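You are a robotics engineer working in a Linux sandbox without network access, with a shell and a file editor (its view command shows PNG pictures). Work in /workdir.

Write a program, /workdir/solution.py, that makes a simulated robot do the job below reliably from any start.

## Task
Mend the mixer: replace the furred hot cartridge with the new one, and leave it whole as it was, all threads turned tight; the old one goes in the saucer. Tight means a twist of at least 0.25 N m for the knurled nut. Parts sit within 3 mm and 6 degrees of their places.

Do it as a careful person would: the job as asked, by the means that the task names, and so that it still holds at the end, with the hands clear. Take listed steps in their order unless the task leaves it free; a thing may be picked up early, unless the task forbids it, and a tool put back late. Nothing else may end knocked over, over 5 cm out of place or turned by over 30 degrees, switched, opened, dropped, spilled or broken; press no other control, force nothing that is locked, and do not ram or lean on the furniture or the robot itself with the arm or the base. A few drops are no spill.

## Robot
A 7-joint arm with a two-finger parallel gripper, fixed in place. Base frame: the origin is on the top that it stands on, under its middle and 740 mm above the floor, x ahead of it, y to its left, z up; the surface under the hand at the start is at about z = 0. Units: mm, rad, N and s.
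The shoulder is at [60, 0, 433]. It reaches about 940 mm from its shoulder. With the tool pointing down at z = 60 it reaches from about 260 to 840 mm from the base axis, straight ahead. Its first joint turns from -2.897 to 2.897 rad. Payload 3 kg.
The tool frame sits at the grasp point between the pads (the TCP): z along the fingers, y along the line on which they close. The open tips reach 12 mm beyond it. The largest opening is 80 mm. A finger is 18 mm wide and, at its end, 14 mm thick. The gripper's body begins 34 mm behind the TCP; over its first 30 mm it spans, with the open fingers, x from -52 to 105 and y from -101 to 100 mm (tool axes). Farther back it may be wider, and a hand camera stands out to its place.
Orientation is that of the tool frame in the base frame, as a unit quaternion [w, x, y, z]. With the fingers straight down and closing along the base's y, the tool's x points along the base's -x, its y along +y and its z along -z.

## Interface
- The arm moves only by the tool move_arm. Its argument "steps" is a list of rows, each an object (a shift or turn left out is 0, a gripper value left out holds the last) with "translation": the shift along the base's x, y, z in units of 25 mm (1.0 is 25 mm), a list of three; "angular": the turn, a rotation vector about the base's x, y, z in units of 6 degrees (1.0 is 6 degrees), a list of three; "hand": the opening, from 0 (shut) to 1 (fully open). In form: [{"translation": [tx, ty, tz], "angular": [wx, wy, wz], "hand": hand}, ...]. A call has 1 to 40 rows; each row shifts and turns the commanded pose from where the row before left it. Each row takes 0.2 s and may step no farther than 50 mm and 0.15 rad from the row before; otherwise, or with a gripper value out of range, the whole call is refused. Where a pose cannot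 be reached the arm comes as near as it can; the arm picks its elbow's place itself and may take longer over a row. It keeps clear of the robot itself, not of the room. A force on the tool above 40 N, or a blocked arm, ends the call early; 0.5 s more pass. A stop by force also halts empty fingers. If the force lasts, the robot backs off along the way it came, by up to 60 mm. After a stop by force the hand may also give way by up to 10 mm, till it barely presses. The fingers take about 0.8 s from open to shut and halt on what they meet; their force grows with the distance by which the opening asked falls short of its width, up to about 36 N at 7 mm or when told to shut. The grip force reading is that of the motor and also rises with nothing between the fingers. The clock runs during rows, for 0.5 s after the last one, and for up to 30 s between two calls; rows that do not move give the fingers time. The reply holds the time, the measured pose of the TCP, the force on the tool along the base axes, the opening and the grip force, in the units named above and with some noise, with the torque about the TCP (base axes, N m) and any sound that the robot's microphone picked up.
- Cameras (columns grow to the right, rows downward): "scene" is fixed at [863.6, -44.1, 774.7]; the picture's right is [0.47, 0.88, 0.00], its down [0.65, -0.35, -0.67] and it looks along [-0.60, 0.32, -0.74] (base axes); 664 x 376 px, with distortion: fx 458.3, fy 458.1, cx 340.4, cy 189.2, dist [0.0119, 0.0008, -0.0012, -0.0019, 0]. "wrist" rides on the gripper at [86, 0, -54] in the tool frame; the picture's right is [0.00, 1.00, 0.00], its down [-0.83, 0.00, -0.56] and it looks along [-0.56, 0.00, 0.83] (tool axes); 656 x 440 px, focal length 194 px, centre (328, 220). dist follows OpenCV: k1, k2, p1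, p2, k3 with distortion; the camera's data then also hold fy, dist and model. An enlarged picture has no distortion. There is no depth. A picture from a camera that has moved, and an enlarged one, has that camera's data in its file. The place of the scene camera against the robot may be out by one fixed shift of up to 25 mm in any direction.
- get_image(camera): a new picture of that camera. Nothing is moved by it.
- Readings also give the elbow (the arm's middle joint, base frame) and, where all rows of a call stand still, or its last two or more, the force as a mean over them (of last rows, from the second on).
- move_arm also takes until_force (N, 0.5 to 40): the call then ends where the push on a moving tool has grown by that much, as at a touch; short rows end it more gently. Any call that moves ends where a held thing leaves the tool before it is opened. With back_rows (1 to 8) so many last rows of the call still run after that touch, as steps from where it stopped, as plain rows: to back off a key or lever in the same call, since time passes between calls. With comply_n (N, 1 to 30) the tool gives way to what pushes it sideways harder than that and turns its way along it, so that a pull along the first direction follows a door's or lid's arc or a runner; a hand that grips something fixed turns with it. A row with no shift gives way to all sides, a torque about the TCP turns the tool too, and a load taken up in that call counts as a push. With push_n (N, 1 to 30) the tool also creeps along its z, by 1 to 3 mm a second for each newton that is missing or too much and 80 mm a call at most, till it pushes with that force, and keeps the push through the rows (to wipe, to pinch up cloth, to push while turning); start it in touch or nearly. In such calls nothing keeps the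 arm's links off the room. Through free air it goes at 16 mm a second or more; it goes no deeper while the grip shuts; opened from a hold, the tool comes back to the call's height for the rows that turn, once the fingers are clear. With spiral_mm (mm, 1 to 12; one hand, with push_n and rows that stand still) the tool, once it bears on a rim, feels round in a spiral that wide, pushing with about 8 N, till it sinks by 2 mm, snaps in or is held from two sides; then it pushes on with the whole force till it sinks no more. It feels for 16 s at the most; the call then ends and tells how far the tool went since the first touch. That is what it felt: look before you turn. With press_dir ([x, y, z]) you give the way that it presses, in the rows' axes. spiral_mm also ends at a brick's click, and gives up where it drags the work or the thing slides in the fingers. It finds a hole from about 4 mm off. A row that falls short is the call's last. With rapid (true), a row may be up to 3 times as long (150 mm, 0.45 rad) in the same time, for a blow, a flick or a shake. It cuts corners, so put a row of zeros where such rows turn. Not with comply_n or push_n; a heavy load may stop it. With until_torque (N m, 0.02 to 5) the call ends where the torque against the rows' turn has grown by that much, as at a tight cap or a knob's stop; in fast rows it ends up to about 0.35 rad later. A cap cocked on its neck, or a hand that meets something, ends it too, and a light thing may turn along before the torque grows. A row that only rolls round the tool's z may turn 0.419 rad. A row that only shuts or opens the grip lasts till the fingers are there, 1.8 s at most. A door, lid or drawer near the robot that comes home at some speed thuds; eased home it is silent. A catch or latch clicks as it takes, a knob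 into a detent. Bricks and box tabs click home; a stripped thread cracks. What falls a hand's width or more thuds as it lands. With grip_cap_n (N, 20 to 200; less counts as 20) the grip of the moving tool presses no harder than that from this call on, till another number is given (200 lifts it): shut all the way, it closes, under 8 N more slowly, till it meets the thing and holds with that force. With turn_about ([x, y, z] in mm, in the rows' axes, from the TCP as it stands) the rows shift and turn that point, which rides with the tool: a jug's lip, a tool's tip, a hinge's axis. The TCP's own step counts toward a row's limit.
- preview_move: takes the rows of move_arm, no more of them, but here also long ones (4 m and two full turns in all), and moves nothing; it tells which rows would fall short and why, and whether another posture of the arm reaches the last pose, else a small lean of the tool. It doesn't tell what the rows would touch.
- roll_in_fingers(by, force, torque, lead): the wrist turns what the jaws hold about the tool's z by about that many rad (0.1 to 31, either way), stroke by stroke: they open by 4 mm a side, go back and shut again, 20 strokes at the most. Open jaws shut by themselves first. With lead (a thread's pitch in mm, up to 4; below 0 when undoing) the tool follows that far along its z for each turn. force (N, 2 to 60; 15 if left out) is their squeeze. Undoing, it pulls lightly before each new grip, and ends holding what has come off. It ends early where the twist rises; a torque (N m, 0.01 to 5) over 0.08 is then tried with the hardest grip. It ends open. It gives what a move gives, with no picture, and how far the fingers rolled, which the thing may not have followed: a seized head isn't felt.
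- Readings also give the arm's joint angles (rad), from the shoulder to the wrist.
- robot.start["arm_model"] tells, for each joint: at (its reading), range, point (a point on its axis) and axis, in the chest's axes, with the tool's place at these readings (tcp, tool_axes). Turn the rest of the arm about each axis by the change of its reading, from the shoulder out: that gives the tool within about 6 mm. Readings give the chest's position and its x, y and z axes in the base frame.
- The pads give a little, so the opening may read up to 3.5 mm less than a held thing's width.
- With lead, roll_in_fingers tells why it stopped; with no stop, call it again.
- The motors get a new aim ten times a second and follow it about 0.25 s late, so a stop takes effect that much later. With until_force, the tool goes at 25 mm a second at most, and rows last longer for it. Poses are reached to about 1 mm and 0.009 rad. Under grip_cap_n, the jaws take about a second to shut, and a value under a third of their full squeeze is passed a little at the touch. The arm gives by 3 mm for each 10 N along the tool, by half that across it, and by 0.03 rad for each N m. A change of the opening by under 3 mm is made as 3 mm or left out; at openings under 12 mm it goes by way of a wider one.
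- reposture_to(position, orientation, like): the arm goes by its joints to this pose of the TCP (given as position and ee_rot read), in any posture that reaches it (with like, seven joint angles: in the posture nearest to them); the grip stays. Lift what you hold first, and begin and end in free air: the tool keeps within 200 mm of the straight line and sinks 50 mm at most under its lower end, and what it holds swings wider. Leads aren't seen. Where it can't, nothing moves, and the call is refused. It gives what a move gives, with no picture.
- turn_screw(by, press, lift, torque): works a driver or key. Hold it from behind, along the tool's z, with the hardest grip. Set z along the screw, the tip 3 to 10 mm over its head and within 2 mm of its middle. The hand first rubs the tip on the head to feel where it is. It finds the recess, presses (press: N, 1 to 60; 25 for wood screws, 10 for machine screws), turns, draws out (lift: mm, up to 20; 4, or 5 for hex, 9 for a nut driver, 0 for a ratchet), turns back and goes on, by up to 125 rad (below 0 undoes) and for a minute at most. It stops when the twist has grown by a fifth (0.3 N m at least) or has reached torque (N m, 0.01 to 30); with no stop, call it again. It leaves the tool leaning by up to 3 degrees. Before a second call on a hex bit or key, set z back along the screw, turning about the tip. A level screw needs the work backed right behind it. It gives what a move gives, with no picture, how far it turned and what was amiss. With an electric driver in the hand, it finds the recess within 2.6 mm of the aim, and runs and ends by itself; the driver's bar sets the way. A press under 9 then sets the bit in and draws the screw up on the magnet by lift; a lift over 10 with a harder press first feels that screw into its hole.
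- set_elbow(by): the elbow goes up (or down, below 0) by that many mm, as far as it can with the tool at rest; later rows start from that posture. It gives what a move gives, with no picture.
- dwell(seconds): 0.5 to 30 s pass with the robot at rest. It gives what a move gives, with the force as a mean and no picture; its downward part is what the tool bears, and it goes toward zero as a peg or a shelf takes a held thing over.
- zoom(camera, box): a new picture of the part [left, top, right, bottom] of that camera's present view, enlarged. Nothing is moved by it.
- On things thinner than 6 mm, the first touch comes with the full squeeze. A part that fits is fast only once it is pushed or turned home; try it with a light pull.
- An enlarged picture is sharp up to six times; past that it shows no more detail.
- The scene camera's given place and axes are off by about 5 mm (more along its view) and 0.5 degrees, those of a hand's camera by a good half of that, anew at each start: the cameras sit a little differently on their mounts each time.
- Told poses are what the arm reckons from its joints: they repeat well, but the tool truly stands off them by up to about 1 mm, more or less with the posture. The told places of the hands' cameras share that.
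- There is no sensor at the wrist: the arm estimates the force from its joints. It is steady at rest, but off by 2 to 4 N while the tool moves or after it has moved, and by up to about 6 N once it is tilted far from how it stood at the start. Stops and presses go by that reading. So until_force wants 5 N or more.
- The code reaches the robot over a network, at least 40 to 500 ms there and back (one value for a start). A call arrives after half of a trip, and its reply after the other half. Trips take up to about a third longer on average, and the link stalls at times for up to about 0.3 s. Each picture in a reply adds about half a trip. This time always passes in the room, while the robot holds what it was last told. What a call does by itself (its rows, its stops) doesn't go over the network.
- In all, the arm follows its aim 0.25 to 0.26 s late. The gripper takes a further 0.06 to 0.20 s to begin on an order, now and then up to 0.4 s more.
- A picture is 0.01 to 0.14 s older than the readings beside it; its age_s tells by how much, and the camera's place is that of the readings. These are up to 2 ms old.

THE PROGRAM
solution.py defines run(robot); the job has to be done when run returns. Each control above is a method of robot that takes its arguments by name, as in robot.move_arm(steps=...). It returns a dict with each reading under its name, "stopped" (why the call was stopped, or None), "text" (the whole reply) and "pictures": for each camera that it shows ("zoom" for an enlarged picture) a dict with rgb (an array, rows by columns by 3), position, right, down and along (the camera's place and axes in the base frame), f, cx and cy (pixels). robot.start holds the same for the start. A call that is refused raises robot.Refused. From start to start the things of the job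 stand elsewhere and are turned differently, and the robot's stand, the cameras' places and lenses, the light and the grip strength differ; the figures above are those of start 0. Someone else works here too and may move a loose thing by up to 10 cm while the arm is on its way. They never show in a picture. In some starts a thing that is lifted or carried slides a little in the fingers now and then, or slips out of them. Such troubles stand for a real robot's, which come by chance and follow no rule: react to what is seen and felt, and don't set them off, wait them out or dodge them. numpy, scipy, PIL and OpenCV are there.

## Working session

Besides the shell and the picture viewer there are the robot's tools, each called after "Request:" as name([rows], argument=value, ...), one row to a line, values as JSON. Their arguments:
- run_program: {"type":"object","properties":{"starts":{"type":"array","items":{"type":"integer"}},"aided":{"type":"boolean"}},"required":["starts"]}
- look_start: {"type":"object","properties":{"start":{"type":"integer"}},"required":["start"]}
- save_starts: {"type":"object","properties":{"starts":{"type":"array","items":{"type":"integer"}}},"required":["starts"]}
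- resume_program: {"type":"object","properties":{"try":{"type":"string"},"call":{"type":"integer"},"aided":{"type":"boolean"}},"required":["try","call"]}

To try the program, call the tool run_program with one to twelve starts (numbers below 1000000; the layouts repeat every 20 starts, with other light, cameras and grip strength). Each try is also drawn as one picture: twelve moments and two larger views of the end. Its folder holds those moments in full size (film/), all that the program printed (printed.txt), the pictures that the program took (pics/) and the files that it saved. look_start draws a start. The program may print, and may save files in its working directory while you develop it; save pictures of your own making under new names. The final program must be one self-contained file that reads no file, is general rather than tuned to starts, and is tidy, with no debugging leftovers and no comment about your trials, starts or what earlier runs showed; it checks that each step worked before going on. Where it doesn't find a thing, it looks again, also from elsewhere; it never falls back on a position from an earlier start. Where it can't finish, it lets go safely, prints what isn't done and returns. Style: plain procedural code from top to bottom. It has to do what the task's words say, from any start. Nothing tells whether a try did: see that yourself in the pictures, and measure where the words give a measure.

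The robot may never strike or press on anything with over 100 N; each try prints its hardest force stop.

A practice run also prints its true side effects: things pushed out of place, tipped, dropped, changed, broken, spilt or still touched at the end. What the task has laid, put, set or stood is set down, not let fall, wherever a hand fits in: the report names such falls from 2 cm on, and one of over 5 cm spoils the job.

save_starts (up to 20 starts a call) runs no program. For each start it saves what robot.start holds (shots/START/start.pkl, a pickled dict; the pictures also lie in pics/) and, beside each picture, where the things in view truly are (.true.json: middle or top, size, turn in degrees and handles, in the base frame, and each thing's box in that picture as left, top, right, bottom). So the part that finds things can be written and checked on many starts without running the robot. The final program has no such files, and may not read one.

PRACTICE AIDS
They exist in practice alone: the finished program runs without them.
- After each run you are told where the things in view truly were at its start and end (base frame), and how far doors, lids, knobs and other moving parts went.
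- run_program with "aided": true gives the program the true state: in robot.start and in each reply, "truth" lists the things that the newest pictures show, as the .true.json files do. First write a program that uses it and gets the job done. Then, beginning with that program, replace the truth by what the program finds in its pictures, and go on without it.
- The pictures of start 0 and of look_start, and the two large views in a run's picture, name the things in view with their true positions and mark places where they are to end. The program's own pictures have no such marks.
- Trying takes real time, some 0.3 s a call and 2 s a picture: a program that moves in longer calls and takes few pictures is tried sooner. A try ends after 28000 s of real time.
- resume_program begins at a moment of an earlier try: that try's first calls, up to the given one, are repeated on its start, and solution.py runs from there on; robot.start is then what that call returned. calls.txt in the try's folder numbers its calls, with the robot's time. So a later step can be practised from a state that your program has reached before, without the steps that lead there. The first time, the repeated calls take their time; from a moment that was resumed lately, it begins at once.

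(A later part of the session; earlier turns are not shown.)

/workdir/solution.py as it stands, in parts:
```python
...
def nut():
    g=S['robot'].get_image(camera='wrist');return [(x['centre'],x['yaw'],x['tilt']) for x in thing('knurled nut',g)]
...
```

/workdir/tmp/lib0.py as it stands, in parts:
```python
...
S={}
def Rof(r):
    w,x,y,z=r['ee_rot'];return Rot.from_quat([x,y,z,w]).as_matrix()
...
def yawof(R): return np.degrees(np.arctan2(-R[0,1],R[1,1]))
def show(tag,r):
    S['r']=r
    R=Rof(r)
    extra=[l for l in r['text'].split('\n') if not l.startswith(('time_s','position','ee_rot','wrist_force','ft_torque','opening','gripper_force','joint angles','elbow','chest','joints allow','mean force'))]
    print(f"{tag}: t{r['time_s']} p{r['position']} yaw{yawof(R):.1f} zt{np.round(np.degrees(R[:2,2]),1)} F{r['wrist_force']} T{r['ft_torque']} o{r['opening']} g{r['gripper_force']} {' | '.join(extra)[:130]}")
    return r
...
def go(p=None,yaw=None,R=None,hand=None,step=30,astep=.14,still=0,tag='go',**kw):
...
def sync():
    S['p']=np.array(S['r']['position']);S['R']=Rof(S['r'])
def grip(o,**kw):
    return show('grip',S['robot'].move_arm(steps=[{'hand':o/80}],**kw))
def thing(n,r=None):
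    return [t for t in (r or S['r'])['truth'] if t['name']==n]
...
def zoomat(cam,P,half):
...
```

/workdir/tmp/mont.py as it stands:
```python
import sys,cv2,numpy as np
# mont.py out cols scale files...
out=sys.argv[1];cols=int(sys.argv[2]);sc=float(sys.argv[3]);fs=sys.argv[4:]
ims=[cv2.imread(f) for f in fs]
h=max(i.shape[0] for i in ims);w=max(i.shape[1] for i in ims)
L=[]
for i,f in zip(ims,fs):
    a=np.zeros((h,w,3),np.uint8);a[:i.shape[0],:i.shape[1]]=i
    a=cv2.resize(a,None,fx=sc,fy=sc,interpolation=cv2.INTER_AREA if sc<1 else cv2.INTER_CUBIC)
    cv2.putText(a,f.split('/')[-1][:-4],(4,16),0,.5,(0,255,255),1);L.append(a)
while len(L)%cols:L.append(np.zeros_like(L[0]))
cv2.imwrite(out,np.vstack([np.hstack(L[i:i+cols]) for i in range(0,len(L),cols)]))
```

Request:
resume_program(try="runs/012_start16", call=379, aided=true)

```text
start 16: the program ran to its end; ended at 616 s after 30 calls; force stops 0; side effects: none; picture: runs/013_start16/film.png
truly, at the start (base frame, mm): spare mixer tap middle [569.0, 220.0, 124.0], turned 23.0 degrees; new cartridge middle [289.0, 251.0, 34.0], turned 12.0 degrees; chrome shroud middle [510.0, 169.0, 79.0], turned 23.0 degrees; cross head middle [510.0, 169.0, 112.0], turned 23.0 degrees; chrome shroud middle [648.0, 227.0, 79.0], turned 23.0 degrees; cross head middle [648.0, 227.0, 112.0], turned 23.0 degrees; hot index button middle [510.0, 169.0, 129.0], turned 23.0 degrees; cold index button middle [648.0, 227.0, 129.0], turned 23.0 degrees; mixer scrap top [803.0, 216.0, 5.0], turned 0.0 degrees; blue parts tray middle [236.0, 260.0, 5.0], turned 12.0 degrees
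truly, at the end (base frame, mm): spare mixer tap middle [568.0, 221.0, 124.0], turned 23.0 degrees; new cartridge middle [508.0, 169.0, 92.0], turned -28.0 degrees; chrome shroud middle [420.0, -31.0, 21.0], turned 23.0 degrees; cross head middle [349.0, 21.0, 12.0], turned 23.0 degrees; chrome shroud middle [647.0, 227.0, 79.0], turned 22.0 degrees; cross head middle [647.0, 227.0, 112.0], turned 22.0 degrees; knurled nut middle [508.0, 170.0, 81.0], turned -78.0 degrees; hot index button middle [330.0, 100.0, 7.0], turned 23.0 degrees; cold index button middle [647.0, 227.0, 129.0], turned 23.0 degrees; furred hot cartridge middle [795.0, 215.0, 35.0], turned 23.0 degrees; mixer scrap top [803.0, 216.0, 5.0], turned 0.0 degrees; blue parts tray middle [236.0, 260.0, 5.0], turned 12.0 degrees; saucer middle [803.0, 216.0, 12.0], turned 0.0 degrees; mixer tap leaflet middle [644.0, 489.0, 133.0], turned -5.0 degrees
d: t559.9 p[509.5, 170.7, 87.8] yaw48.7 zt[0. 0.] F[0.7, 1.8, -1.5] T[-0.18, -0.12, 0.2] o40.3 g27.0 
grip: t561.1 p[509.5, 170.7, 87.7] yaw48.2 zt[0. 0.] F[0.4, 2.0, -1.0] T[-0.12, 0.04, -0.15] o50.2 g0.1 
go: t562.9 p[508.9, 170.1, 88.8] yaw12.2 zt[ 0.  -0.1] F[-0.6, 1.4, -1.1] T[-0.11, 0.05, -0.16] o50.2 g0.0 
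grip: t564.8 p[509.0, 169.7, 88.8] yaw12.4 zt[-0.2 -0. ] F[-0.1, 1.1, -1.5] T[0.19, 0.05, -0.01] o40.6 g27.9 
13.0 -0.48 [([509.0, 170.0, 81.0], -78.0, 0)]
13.8 -0.53 [([509.0, 170.0, 81.0], -78.0, 0)]
15.1 -0.35 [([509.0, 170.0, 81.0], -78.0, 0)]
15.9 -0.47 [([509.0, 170.0, 81.0], -78.0, 0)]
17.2 -0.41 [([509.0, 170.0, 81.0], -78.0, 0)]
17.9 -0.33 [([509.0, 170.0, 81.0], -78.0, 0)]
27.7 -0.47 [([509.0, 170.0, 81.0], -78.0, 0)]
37.6 -0.46 [([509.0, 169.0, 81.0], -78.0, 0)]
48.0 -0.17 [([509.0, 169.0, 81.0], -78.0, 0)]
grip: t587.4 p[509.2, 170.0, 89.0] yaw48.2 zt[-0.1 -0. ] F[-0.2, 1.6, -0.2] T[-0.14, 0.0, -0.13] o50.2 g0.2 
go: t588.7 p[509.1, 170.1, 90.2] yaw58.2 zt[-0.1 -0.1] F[0.6, 1.3, -0.5] T[0.01, 0.03, -0.23] o50.2 g0.0 
roll: t600.9 p[508.9, 170.5, 90.0] yaw57.0 zt[-0.  -0.2] F[-0.1, 1.8, 0.4] T[-0.11, -0.05, -0.1] o60.3 g0.1 fingers rolled: 0.017 | strokes: 2 | stopped: the twist at the wrist rose to the torque asked for
['mean force: [-0.13, 1.79, 0.49]', 'fingers rolled: 0.017', 'strokes: 2', 'stopped: the twist at the wrist rose to the torque asked for'] [([508.0, 170.0, 81.0], -78.0, 0)]
go: t602.4 p[509.0, 170.5, 90.0] yaw58.1 zt[-0.  -0.2] F[0.0, 2.0, 0.4] T[-0.09, -0.01, -0.08] o60.3 g0.0 
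roll: t614.5 p[509.0, 170.7, 89.9] yaw57.8 zt[-0.1 -0.1] F[-0.1, 0.7, -1.3] T[-0.11, 0.04, -0.05] o60.3 g0.1 fingers rolled: 0.017 | strokes: 2 | stopped: the twist at the wrist rose to the torque asked for
['mean force: [-0.21, 0.7, -1.19]', 'fingers rolled: 0.017', 'strokes: 2', 'stopped: the twist at the wrist rose to the torque asked for'] [([508.0, 170.0, 81.0], -78.0, 0)]
go: t616.0 p[509.9, 170.0, 89.9] yaw57.8 zt[-0.2 -0.1] F[-0.2, 0.9, -0.7] T[-0.16, 0.04, -0.06] o60.3 g0.1
```

```bash
cd /workdir && tail -1 runs/013_start16/calls.txt; cat tmp/lib0.py > solution.py; cat >> solution.py <<'E'
def tt(n):
    g=S['robot'].get_image(camera='wrist');print(n,[(x['centre'],x['yaw'],x['tilt']) for x in thing(n,g) if x['centre'][0]<600])
def q(p,yaw=None,**k):
    import io,contextlib
    with contextlib.redirect_stdout(io.StringIO()):go(p,yaw,**k)
def run(robot):
    S['robot']=robot
    H=np.array([508.3,170.3]);Y=22.6
    show('d',robot.dwell(seconds=.5));sync()
    for n,P,zp,zs,o,yaw in (('chrome shroud',[420,-31],34,92,70,Y),('cross head',[349,21],13,113,80,Y),('hot index button',[330,100],14.6,137.6,40,Y)):
        q([*S['p'][:2],180]);q([*P,180],yaw,hand=o);q([*P,zp+45])
        tt(n)
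        go([*P,zp],until_force=8)
        grip(0)
        q([*P,180]);q([*H,180],Y);q([*H,zs+(45 if n[0]=='c' and n[1]=='h' else 26 if n[0]=='c' else 6)])
        tt(n)
        if n[0]=='c':
            go([*H,zs-3],step=3,until_force=7)
        else:
            for k in range(8):
                go([*H,zs+2-k],still=2)
                if S['r']['wrist_force'][2]>22:break
        tt(n)
        grip(o);sync()
        tt(n)
    q([*S['p'][:2],180])
    zoomat('wrist',[*H,115],45)
    zoomat('scene',[*H,115],50)
E
```

```text
409 616.0 s move_arm
```

Request:
resume_program(try="runs/013_start16", call=409, aided=true)

```text
start 16: the program ran to its end; ended at 692 s after 54 calls; force stops 0; side effects: none; picture: runs/014_start16/film.png
truly, at the start (base frame, mm): spare mixer tap middle [569.0, 220.0, 124.0], turned 23.0 degrees; new cartridge middle [289.0, 251.0, 34.0], turned 12.0 degrees; chrome shroud middle [510.0, 169.0, 79.0], turned 23.0 degrees; cross head middle [510.0, 169.0, 112.0], turned 23.0 degrees; chrome shroud middle [648.0, 227.0, 79.0], turned 23.0 degrees; cross head middle [648.0, 227.0, 112.0], turned 23.0 degrees; hot index button middle [510.0, 169.0, 129.0], turned 23.0 degrees; cold index button middle [648.0, 227.0, 129.0], turned 23.0 degrees; mixer scrap top [803.0, 216.0, 5.0], turned 0.0 degrees; blue parts tray middle [236.0, 260.0, 5.0], turned 12.0 degrees
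truly, at the end (base frame, mm): spare mixer tap middle [568.0, 221.0, 124.0], turned 23.0 degrees; chrome shroud middle [508.0, 171.0, 79.0], turned 23.0 degrees; cross head middle [508.0, 170.0, 112.0], turned 23.0 degrees; chrome shroud middle [647.0, 227.0, 79.0], turned 22.0 degrees; cross head middle [647.0, 227.0, 112.0], turned 22.0 degrees; hot index button middle [508.0, 170.0, 129.0], turned 23.0 degrees; cold index button middle [647.0, 227.0, 129.0], turned 23.0 degrees; furred hot cartridge middle [795.0, 215.0, 35.0], turned 23.0 degrees; mixer scrap top [803.0, 216.0, 5.0], turned 0.0 degrees; blue parts tray middle [236.0, 260.0, 5.0], turned 12.0 degrees; saucer middle [803.0, 216.0, 12.0], turned 0.0 degrees; mixer tap leaflet middle [644.0, 489.0, 133.0], turned -5.0 degrees
5, 0.05, 0.04] o49.4 g28.1 stopped in row 16: the force on the tool changed by as much as was asked; the commanded pose now lies on the row's line, as far al
chrome shroud [([508.0, 171.0, 79.0], 23.0, 0)]
grip: t639.2 p[507.7, 170.5, 92.2] yaw23.0 zt[-0.1 -0. ] F[0.4, 0.7, -0.3] T[-0.04, 0.07, 0.04] o70.5 g0.1 
chrome shroud [([508.0, 171.0, 79.0], 23.0, 0)]
cross head [([349.0, 21.0, 12.0], 23.0, 0)]
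go: t648.3 p[349.0, 21.1, 13.2] yaw22.4 zt[0.1 0. ] F[0.3, 1.1, 1.4] T[-0.19, 0.06, 0.0] o80.1 g0.1 
grip: t650.0 p[349.0, 21.3, 13.2] yaw22.4 zt[0.1 0.1] F[0.2, 1.3, 1.4] T[-0.19, 0.06, 0.0] o57.5 g28.2 
cross head [([509.0, 171.0, 138.0], 23.0, 0)]
go: t657.8 p[508.8, 170.3, 132.7] yaw22.5 zt[0.1 0. ] F[1.0, 0.3, -0.6] T[-0.25, 0.14, -0.09] o57.5 g28.2 stopped in row 5: the force on the tool changed by as much as was asked; the commanded pose now lies on the row's line, as far alo
cross head [([509.0, 171.0, 132.0], 23.0, 1)]
grip: t659.7 p[508.8, 170.4, 132.7] yaw22.4 zt[0.1 0. ] F[1.4, 1.0, -0.3] T[-0.24, 0.13, -0.09] o80.1 g0.1 
cross head [([508.0, 170.0, 112.0], 23.0, 0)]
hot index button [([330.0, 100.0, 7.0], 23.0, 0)]
go: t668.3 p[329.7, 100.5, 14.4] yaw22.5 zt[-0.1 -0.1] F[0.5, 0.7, 1.2] T[-0.09, 0.16, -0.04] o40.0 g0.1 
grip: t669.8 p[329.7, 100.6, 14.5] yaw22.5 zt[-0.1 -0.1] F[0.6, 0.7, 1.1] T[-0.1, 0.17, -0.05] o17.9 g27.5 
hot index button [([509.0, 170.0, 136.0], 23.0, 1)]
go: t676.9 p[508.4, 170.0, 139.1] yaw22.5 zt[-0.1 -0.1] F[0.3, 0.1, -0.3] T[0.0, -0.03, 0.01] o17.7 g27.9 
go: t678.3 p[508.8, 170.1, 138.4] yaw22.5 zt[-0.1 -0.1] F[0.8, 0.5, -0.2] T[-0.01, 0.04, -0.02] o17.7 g28.2 
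go: t679.7 p[508.8, 170.1, 137.9] yaw22.5 zt[ 0.  -0.1] F[0.6, 0.6, 1.8] T[-0.05, 0.03, -0.05] o17.7 g27.9 
go: t681.1 p[508.5, 170.1, 137.6] yaw22.5 zt[ 0.  -0.1] F[0.3, 0.6, 3.1] T[-0.04, 0.03, -0.06] o17.7 g27.9 
go: t682.5 p[508.7, 170.1, 137.5] yaw22.5 zt[ 0.  -0.1] F[-0.1, 0.5, 5.7] T[-0.03, 0.05, -0.05] o17.7 g28.0 
go: t683.9 p[509.0, 170.0, 137.4] yaw22.5 zt[ 0.  -0.1] F[-1.0, 0.4, 8.5] T[-0.04, 0.05, -0.05] o17.7 g28.2 
go: t685.3 p[508.6, 169.8, 136.7] yaw22.4 zt[ 0.  -0.2] F[-1.5, -1.6, 9.0] T[0.0, 0.05, -0.03] o17.7 g28.1 heard: snap
go: t686.7 p[508.6, 169.8, 136.7] yaw22.5 zt[ 0.  -0.1] F[-2.8, 0.3, 11.7] T[0.02, 0.07, -0.04] o17.7 g27.9 
hot index button [([508.0, 170.0, 129.0], 23.0, 0)]
grip: t688.9 p[508.6, 169.8, 136.6] yaw22.5 zt[ 0.  -0.2] F[0.5, 0.3, 0.0] T[0.05, 0.06, -0.03] o39.8 g0.0 
hot index button [([508.0, 170.0, 129.0], 23.0, 0)]
```

```bash
cd /workdir && head -16 runs/014_start16/printed.txt | cut -c1-120
```

```text
d: t617.3 p[509.7, 170.1, 90.0] yaw57.8 zt[-0.1 -0.1] F[-0.1, 1.0, -0.7] T[-0.17, 0.05, -0.06] o60.3 g0.1 
chrome shroud [([420.0, -31.0, 21.0], 23.0, 0)]
go: t625.9 p[418.9, -30.8, 34.5] yaw23.0 zt[-0.2 -0. ] F[-1.0, 1.1, 1.7] T[-0.05, -0.11, -0.06] o70.2 g0.0 
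grip: t627.6 p[418.8, -30.5, 34.2] yaw23.0 zt[-0.1 -0. ] F[-1.1, 1.4, 1.8] T[-0.06, -0.12, -0.06] o49.4 g27.8 
chrome shroud [([508.0, 171.0, 124.0], 23.0, 0)]
go: t637.6 p[507.7, 170.5, 92.2] yaw23.0 zt[-0.1 -0. ] F[0.0, 0.0, 0.0] T[-0.05, 0.05, 0.04] o49.4 g28.1 stopped in row 
chrome shroud [([508.0, 171.0, 79.0], 23.0, 0)]
grip: t639.2 p[507.7, 170.5, 92.2] yaw23.0 zt[-0.1 -0. ] F[0.4, 0.7, -0.3] T[-0.04, 0.07, 0.04] o70.5 g0.1 
chrome shroud [([508.0, 171.0, 79.0], 23.0, 0)]
cross head [([349.0, 21.0, 12.0], 23.0, 0)]
go: t648.3 p[349.0, 21.1, 13.2] yaw22.4 zt[0.1 0. ] F[0.3, 1.1, 1.4] T[-0.19, 0.06, 0.0] o80.1 g0.1 
grip: t650.0 p[349.0, 21.3, 13.2] yaw22.4 zt[0.1 0.1] F[0.2, 1.3, 1.4] T[-0.19, 0.06, 0.0] o57.5 g28.2 
cross head [([509.0, 171.0, 138.0], 23.0, 0)]
go: t657.8 p[508.8, 170.3, 132.7] yaw22.5 zt[0.1 0. ] F[1.0, 0.3, -0.6] T[-0.25, 0.14, -0.09] o57.5 g28.2 stopped in row
cross head [([509.0, 171.0, 132.0], 23.0, 1)]
grip: t659.7 p[508.8, 170.4, 132.7] yaw22.4 zt[0.1 0. ] F[1.4, 1.0, -0.3] T[-0.24, 0.13, -0.09] o80.1 g0.1 
```

```bash
cd /workdir
grep -n "" runs/014_start16/calls.txt | sed -n 425,442p | cut -d: -f2 | tr '\n' ';'; cat tmp/lib0.py > solution.py; cat >> solution.py <<'E'
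def q(p,yaw=None,**k):
    import io,contextlib
    with contextlib.redirect_stdout(io.StringIO()):go(p,yaw,**k)
def hd():
    g=S['robot'].get_image(camera='wrist');return [(x['centre'],x['tilt']) for x in thing('cross head',g) if x['centre'][0]<600]+[thing('spare mixer tap',g)[0]['centre']]
def run(robot):
    S['robot']=robot
    H=np.array([508.3,170.3]);Y=22.6
    show('d',robot.dwell(seconds=.5));sync()
    for mode in 'ABC':
      for off in ([0,0],[1,0],[0,1.8],[-2.5,0]):
        robot.move_arm(steps=[{}],comply_n=30)
        sync();q([*(H+off),139],Y,still=1)
        t0=S['r']['time_s'];p0=np.round(np.array(S['r']['position'][:2])-H,1)
        if mode=='A': r=robot.move_arm(steps=[{'translation':[0,0,-3/25]}]*10,until_force=14)
        if mode=='B': r=robot.move_arm(steps=[{'translation':[0,0,-3/25]}]*10,until_force=14,comply_n=2)
        if mode=='C': r=robot.move_arm(steps=[{}]*10,push_n=8,spiral_mm=3)
        print(mode,p0,'%.1fs'%(r['time_s']-t0),np.round(np.array(r['position'])-[*H,0],1),r['wrist_force'],np.round(np.degrees(Rof(r)[:2,2]),1),round(yawof(Rof(r)),1),hd(),[l[:150] for l in r['text'].split('\n') if not l.startswith(('time_s','position','ee_rot','wrist_force','ft_torque','opening','gripper_force','joint','elbow','chest','mean','stopped in'))])
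        S['r']=r;sync();q([*S['p'][:2],139])
E
```

```text
425 641.0 s move_arm;426 643.5 s move_arm;427 645.3 s move_arm;428 645.5 s get_image;429 648.3 s move_arm;430 650.0 s move_arm;431 652.0 s move_arm;432 654.4 s move_arm;433 655.6 s move_arm;434 655.9 s get_image;435 657.8 s move_arm;436 658.1 s get_image;437 659.7 s move_arm;438 660.0 s get_image;439 661.3 s move_arm;440 663.5 s move_arm;441 665.3 s move_arm;442 665.6 s get_image;
```

Request:
resume_program(try="runs/014_start16", call=434, aided=true)

```text
start 16: the program ran to its end; ended at 751 s after 61 calls; force stops 0; side effects: mixer hot handle is still touched; picture: runs/015_start16/film.png
truly, at the start (base frame, mm): spare mixer tap middle [569.0, 220.0, 124.0], turned 23.0 degrees; new cartridge middle [289.0, 251.0, 34.0], turned 12.0 degrees; chrome shroud middle [510.0, 169.0, 79.0], turned 23.0 degrees; cross head middle [510.0, 169.0, 112.0], turned 23.0 degrees; chrome shroud middle [648.0, 227.0, 79.0], turned 23.0 degrees; cross head middle [648.0, 227.0, 112.0], turned 23.0 degrees; hot index button middle [510.0, 169.0, 129.0], turned 23.0 degrees; cold index button middle [648.0, 227.0, 129.0], turned 23.0 degrees; mixer scrap top [803.0, 216.0, 5.0], turned 0.0 degrees; blue parts tray middle [236.0, 260.0, 5.0], turned 12.0 degrees
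truly, at the end (base frame, mm): spare mixer tap middle [568.0, 221.0, 124.0], turned 23.0 degrees; new cartridge middle [508.0, 169.0, 92.0], turned -28.0 degrees; chrome shroud middle [509.0, 171.0, 79.0], turned 23.0 degrees; cross head middle [507.0, 170.0, 138.0], turned 23.0 degrees; chrome shroud middle [647.0, 227.0, 79.0], turned 22.0 degrees; cross head middle [647.0, 227.0, 112.0], turned 22.0 degrees; hot index button middle [330.0, 100.0, 7.0], turned 23.0 degrees; cold index button middle [647.0, 227.0, 129.0], turned 23.0 degrees; furred hot cartridge middle [795.0, 215.0, 35.0], turned 23.0 degrees; mixer scrap top [803.0, 216.0, 5.0], turned 0.0 degrees; blue parts tray middle [236.0, 260.0, 5.0], turned 12.0 degrees; saucer middle [803.0, 216.0, 12.0], turned 0.0 degrees; mixer tap leaflet middle [644.0, 489.0, 133.0], turned -5.0 degrees
d: t657.3 p[508.4, 171.2, 138.7] yaw22.4 zt[0.1 0. ] F[1.6, 0.7, -0.2] T[-0.16, 0.18, -0.01] o57.5 g27.6 
A [ 0.2 -0.6] 3.2s [ -0.3  -0.8 113.1] [0.4, 2.1, 2.2] [0.1 0.1] 22.5 [([508.0, 170.0, 112.0], 0), [568.0, 221.0, 124.0]] []
A [0.9 0.6] 2.9s [ -0.4  -0.6 113.5] [-3.8, -0.8, 2.7] [ 0.  -0.1] 22.7 [([508.0, 170.0, 113.0], 2), [568.0, 221.0, 124.0]] []
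A [0.1 2.3] 3.1s [ -0.6  -0.6 113.5] [-1.2, -2.7, 2.2] [ 0.2 -0.1] 22.1 [([508.0, 170.0, 113.0], 3), [568.0, 221.0, 124.0]] []
A [-3.1  0.3] 2.8s [ -1.   -0.8 112.9] [1.5, -0.1, 10.1] [0.7 0. ] 22.5 [([507.0, 170.0, 112.0], 1), [568.0, 221.0, 124.0]] []
B [ 0.5 -0.5] 2.8s [-1.000e-01 -6.000e-01  1.131e+02] [-3.3, -0.4, 8.8] [-0.5  0.8] 23.1 [([508.0, 170.0, 112.0], 1), [568.0, 221.0, 124.0]] []
B [1.4 0.5] 3.0s [ -0.3  -0.6 113.3] [-0.6, 0.9, 0.8] [ 0.4 -0.4] 23.9 [([508.0, 170.0, 113.0], 2), [568.0, 221.0, 124.0]] []
B [0.1 1.3] 2.9s [ -0.4  -0.7 113.5] [-0.8, 0.1, 2.1] [-1.2 -0.4] 23.0 [([508.0, 170.0, 113.0], 3), [568.0, 221.0, 124.0]] []
B [-2.8  0.3] 3.0s [ -0.5  -0.5 113.3] [-0.4, 0.6, 1.2] [0.2 0. ] 23.5 [([508.0, 170.0, 112.0], 1), [568.0, 221.0, 124.0]] []
C [0.1 0. ] 13.4s [-1.000e-01 -1.200e+00  1.129e+02] [1.2, 1.7, 0.4] [0.1 0. ] 22.4 [([508.0, 169.0, 112.0], 0), [568.0, 221.0, 124.0]] ['the tool went since the first touch: [0.0, -0.6, -0.2]']
C [ 1.1 -0.2] 4.5s [ -0.5  -0.4 112.7] [0.2, 3.0, 1.6] [0.1 0. ] 22.8 [([508.0, 170.0, 112.0], 0), [568.0, 221.0, 124.0]] ['the tool went since the first touch: [-1.3, 0.0, -19.3]']
C [-0.2  1.8] 4.4s [ -0.8  -0.5 113. ] [0.4, 2.0, 1.2] [0.1 0. ] 22.8 [([508.0, 170.0, 112.0], 0), [568.0, 221.0, 124.0]] ['the tool went since the first touch: [-0.4, -0.6, -18.7]']
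C [-2.3  0.5] 4.2s [ -0.8  -0.7 112.9] [0.3, -0.1, 1.7] [0.1 0. ] 22.8 [([507.0, 170.0, 112.0], 0), [568.0, 221.0, 124.0]] ['the tool went since the first touch: [0.3, -0.1, -18.6]']
```

```bash
cd /workdir
cat > tmp/ortho.py <<'E'
import pickle,json,numpy as np,cv2
from scipy.spatial.transform import Rotation as Rot
def proj(c,P):
    d=P-c['position'];z=d@c['along'];x=(d@c['right'])/z;y=(d@c['down'])/z
    if 'dist' in c:
        k1,k2,p1,p2,k3=c['dist'];r=x*x+y*y;s=1+k1*r+k2*r*r+k3*r**3
        x,y=x*s+2*p1*x*y+p2*(r+2*x*x),y*s+p1*(r+2*y*y)+2*p2*x*y
    return np.where(z>1,c['cx']+c['f']*x,-9),np.where(z>1,c['cy']+c.get('fy',c['f'])*y,-9)
L=[]
for s in range(20):
    d=pickle.load(open(f'shots/{s}/start.pkl','rb'));w,x,y,z=d['ee_rot'];R=Rot.from_quat([x,y,z,w]).as_matrix()
    print(s,round(np.degrees(np.arctan2(-R[0,1],R[1,1]))),round(R[2,2],3),end=' | ')
    if s in (0,4,6,11,13,16,19,10):
        X,Y=np.meshgrid(np.arange(-300,400,1.5),np.arange(400,-300,-1.5))
        c=d['pictures']['scene'];u,v=proj(c,np.dstack([X,Y,X*0+100]))
        im=cv2.remap(c['rgb'],u.astype('f4'),v.astype('f4'),1)
        for g in range(-200,400,100):
            cv2.line(im,(int((g+300)/1.5),0),(int((g+300)/1.5),999),(0,255,0) if g else (255,0,0));cv2.line(im,(0,int((400-g)/1.5)),(999,int((400-g)/1.5)),(0,255,0) if g else (255,0,0))
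        L.append(im)
cv2.imwrite('tmp/m.png',np.vstack([np.hstack(L[:4]),np.hstack(L[4:])])[:,:,::-1])
E
python3 tmp/ortho.py
```

```text
0 0 -1.0 | 1 0 -1.0 | 2 0 -1.0 | 3 0 -1.0 | 4 0 -1.0 | 5 0 -1.0 | 6 0 -1.0 | 7 0 -1.0 | 8 0 -1.0 | 9 0 -1.0 | 10 0 -1.0 | 11 0 -1.0 | 12 0 -1.0 | 13 0 -1.0 | 14 0 -1.0 | 15 0 -1.0 | 16 0 -1.0 | 17 0 -1.0 | 18 0 -1.0 | 19 0 -1.0 | 
```

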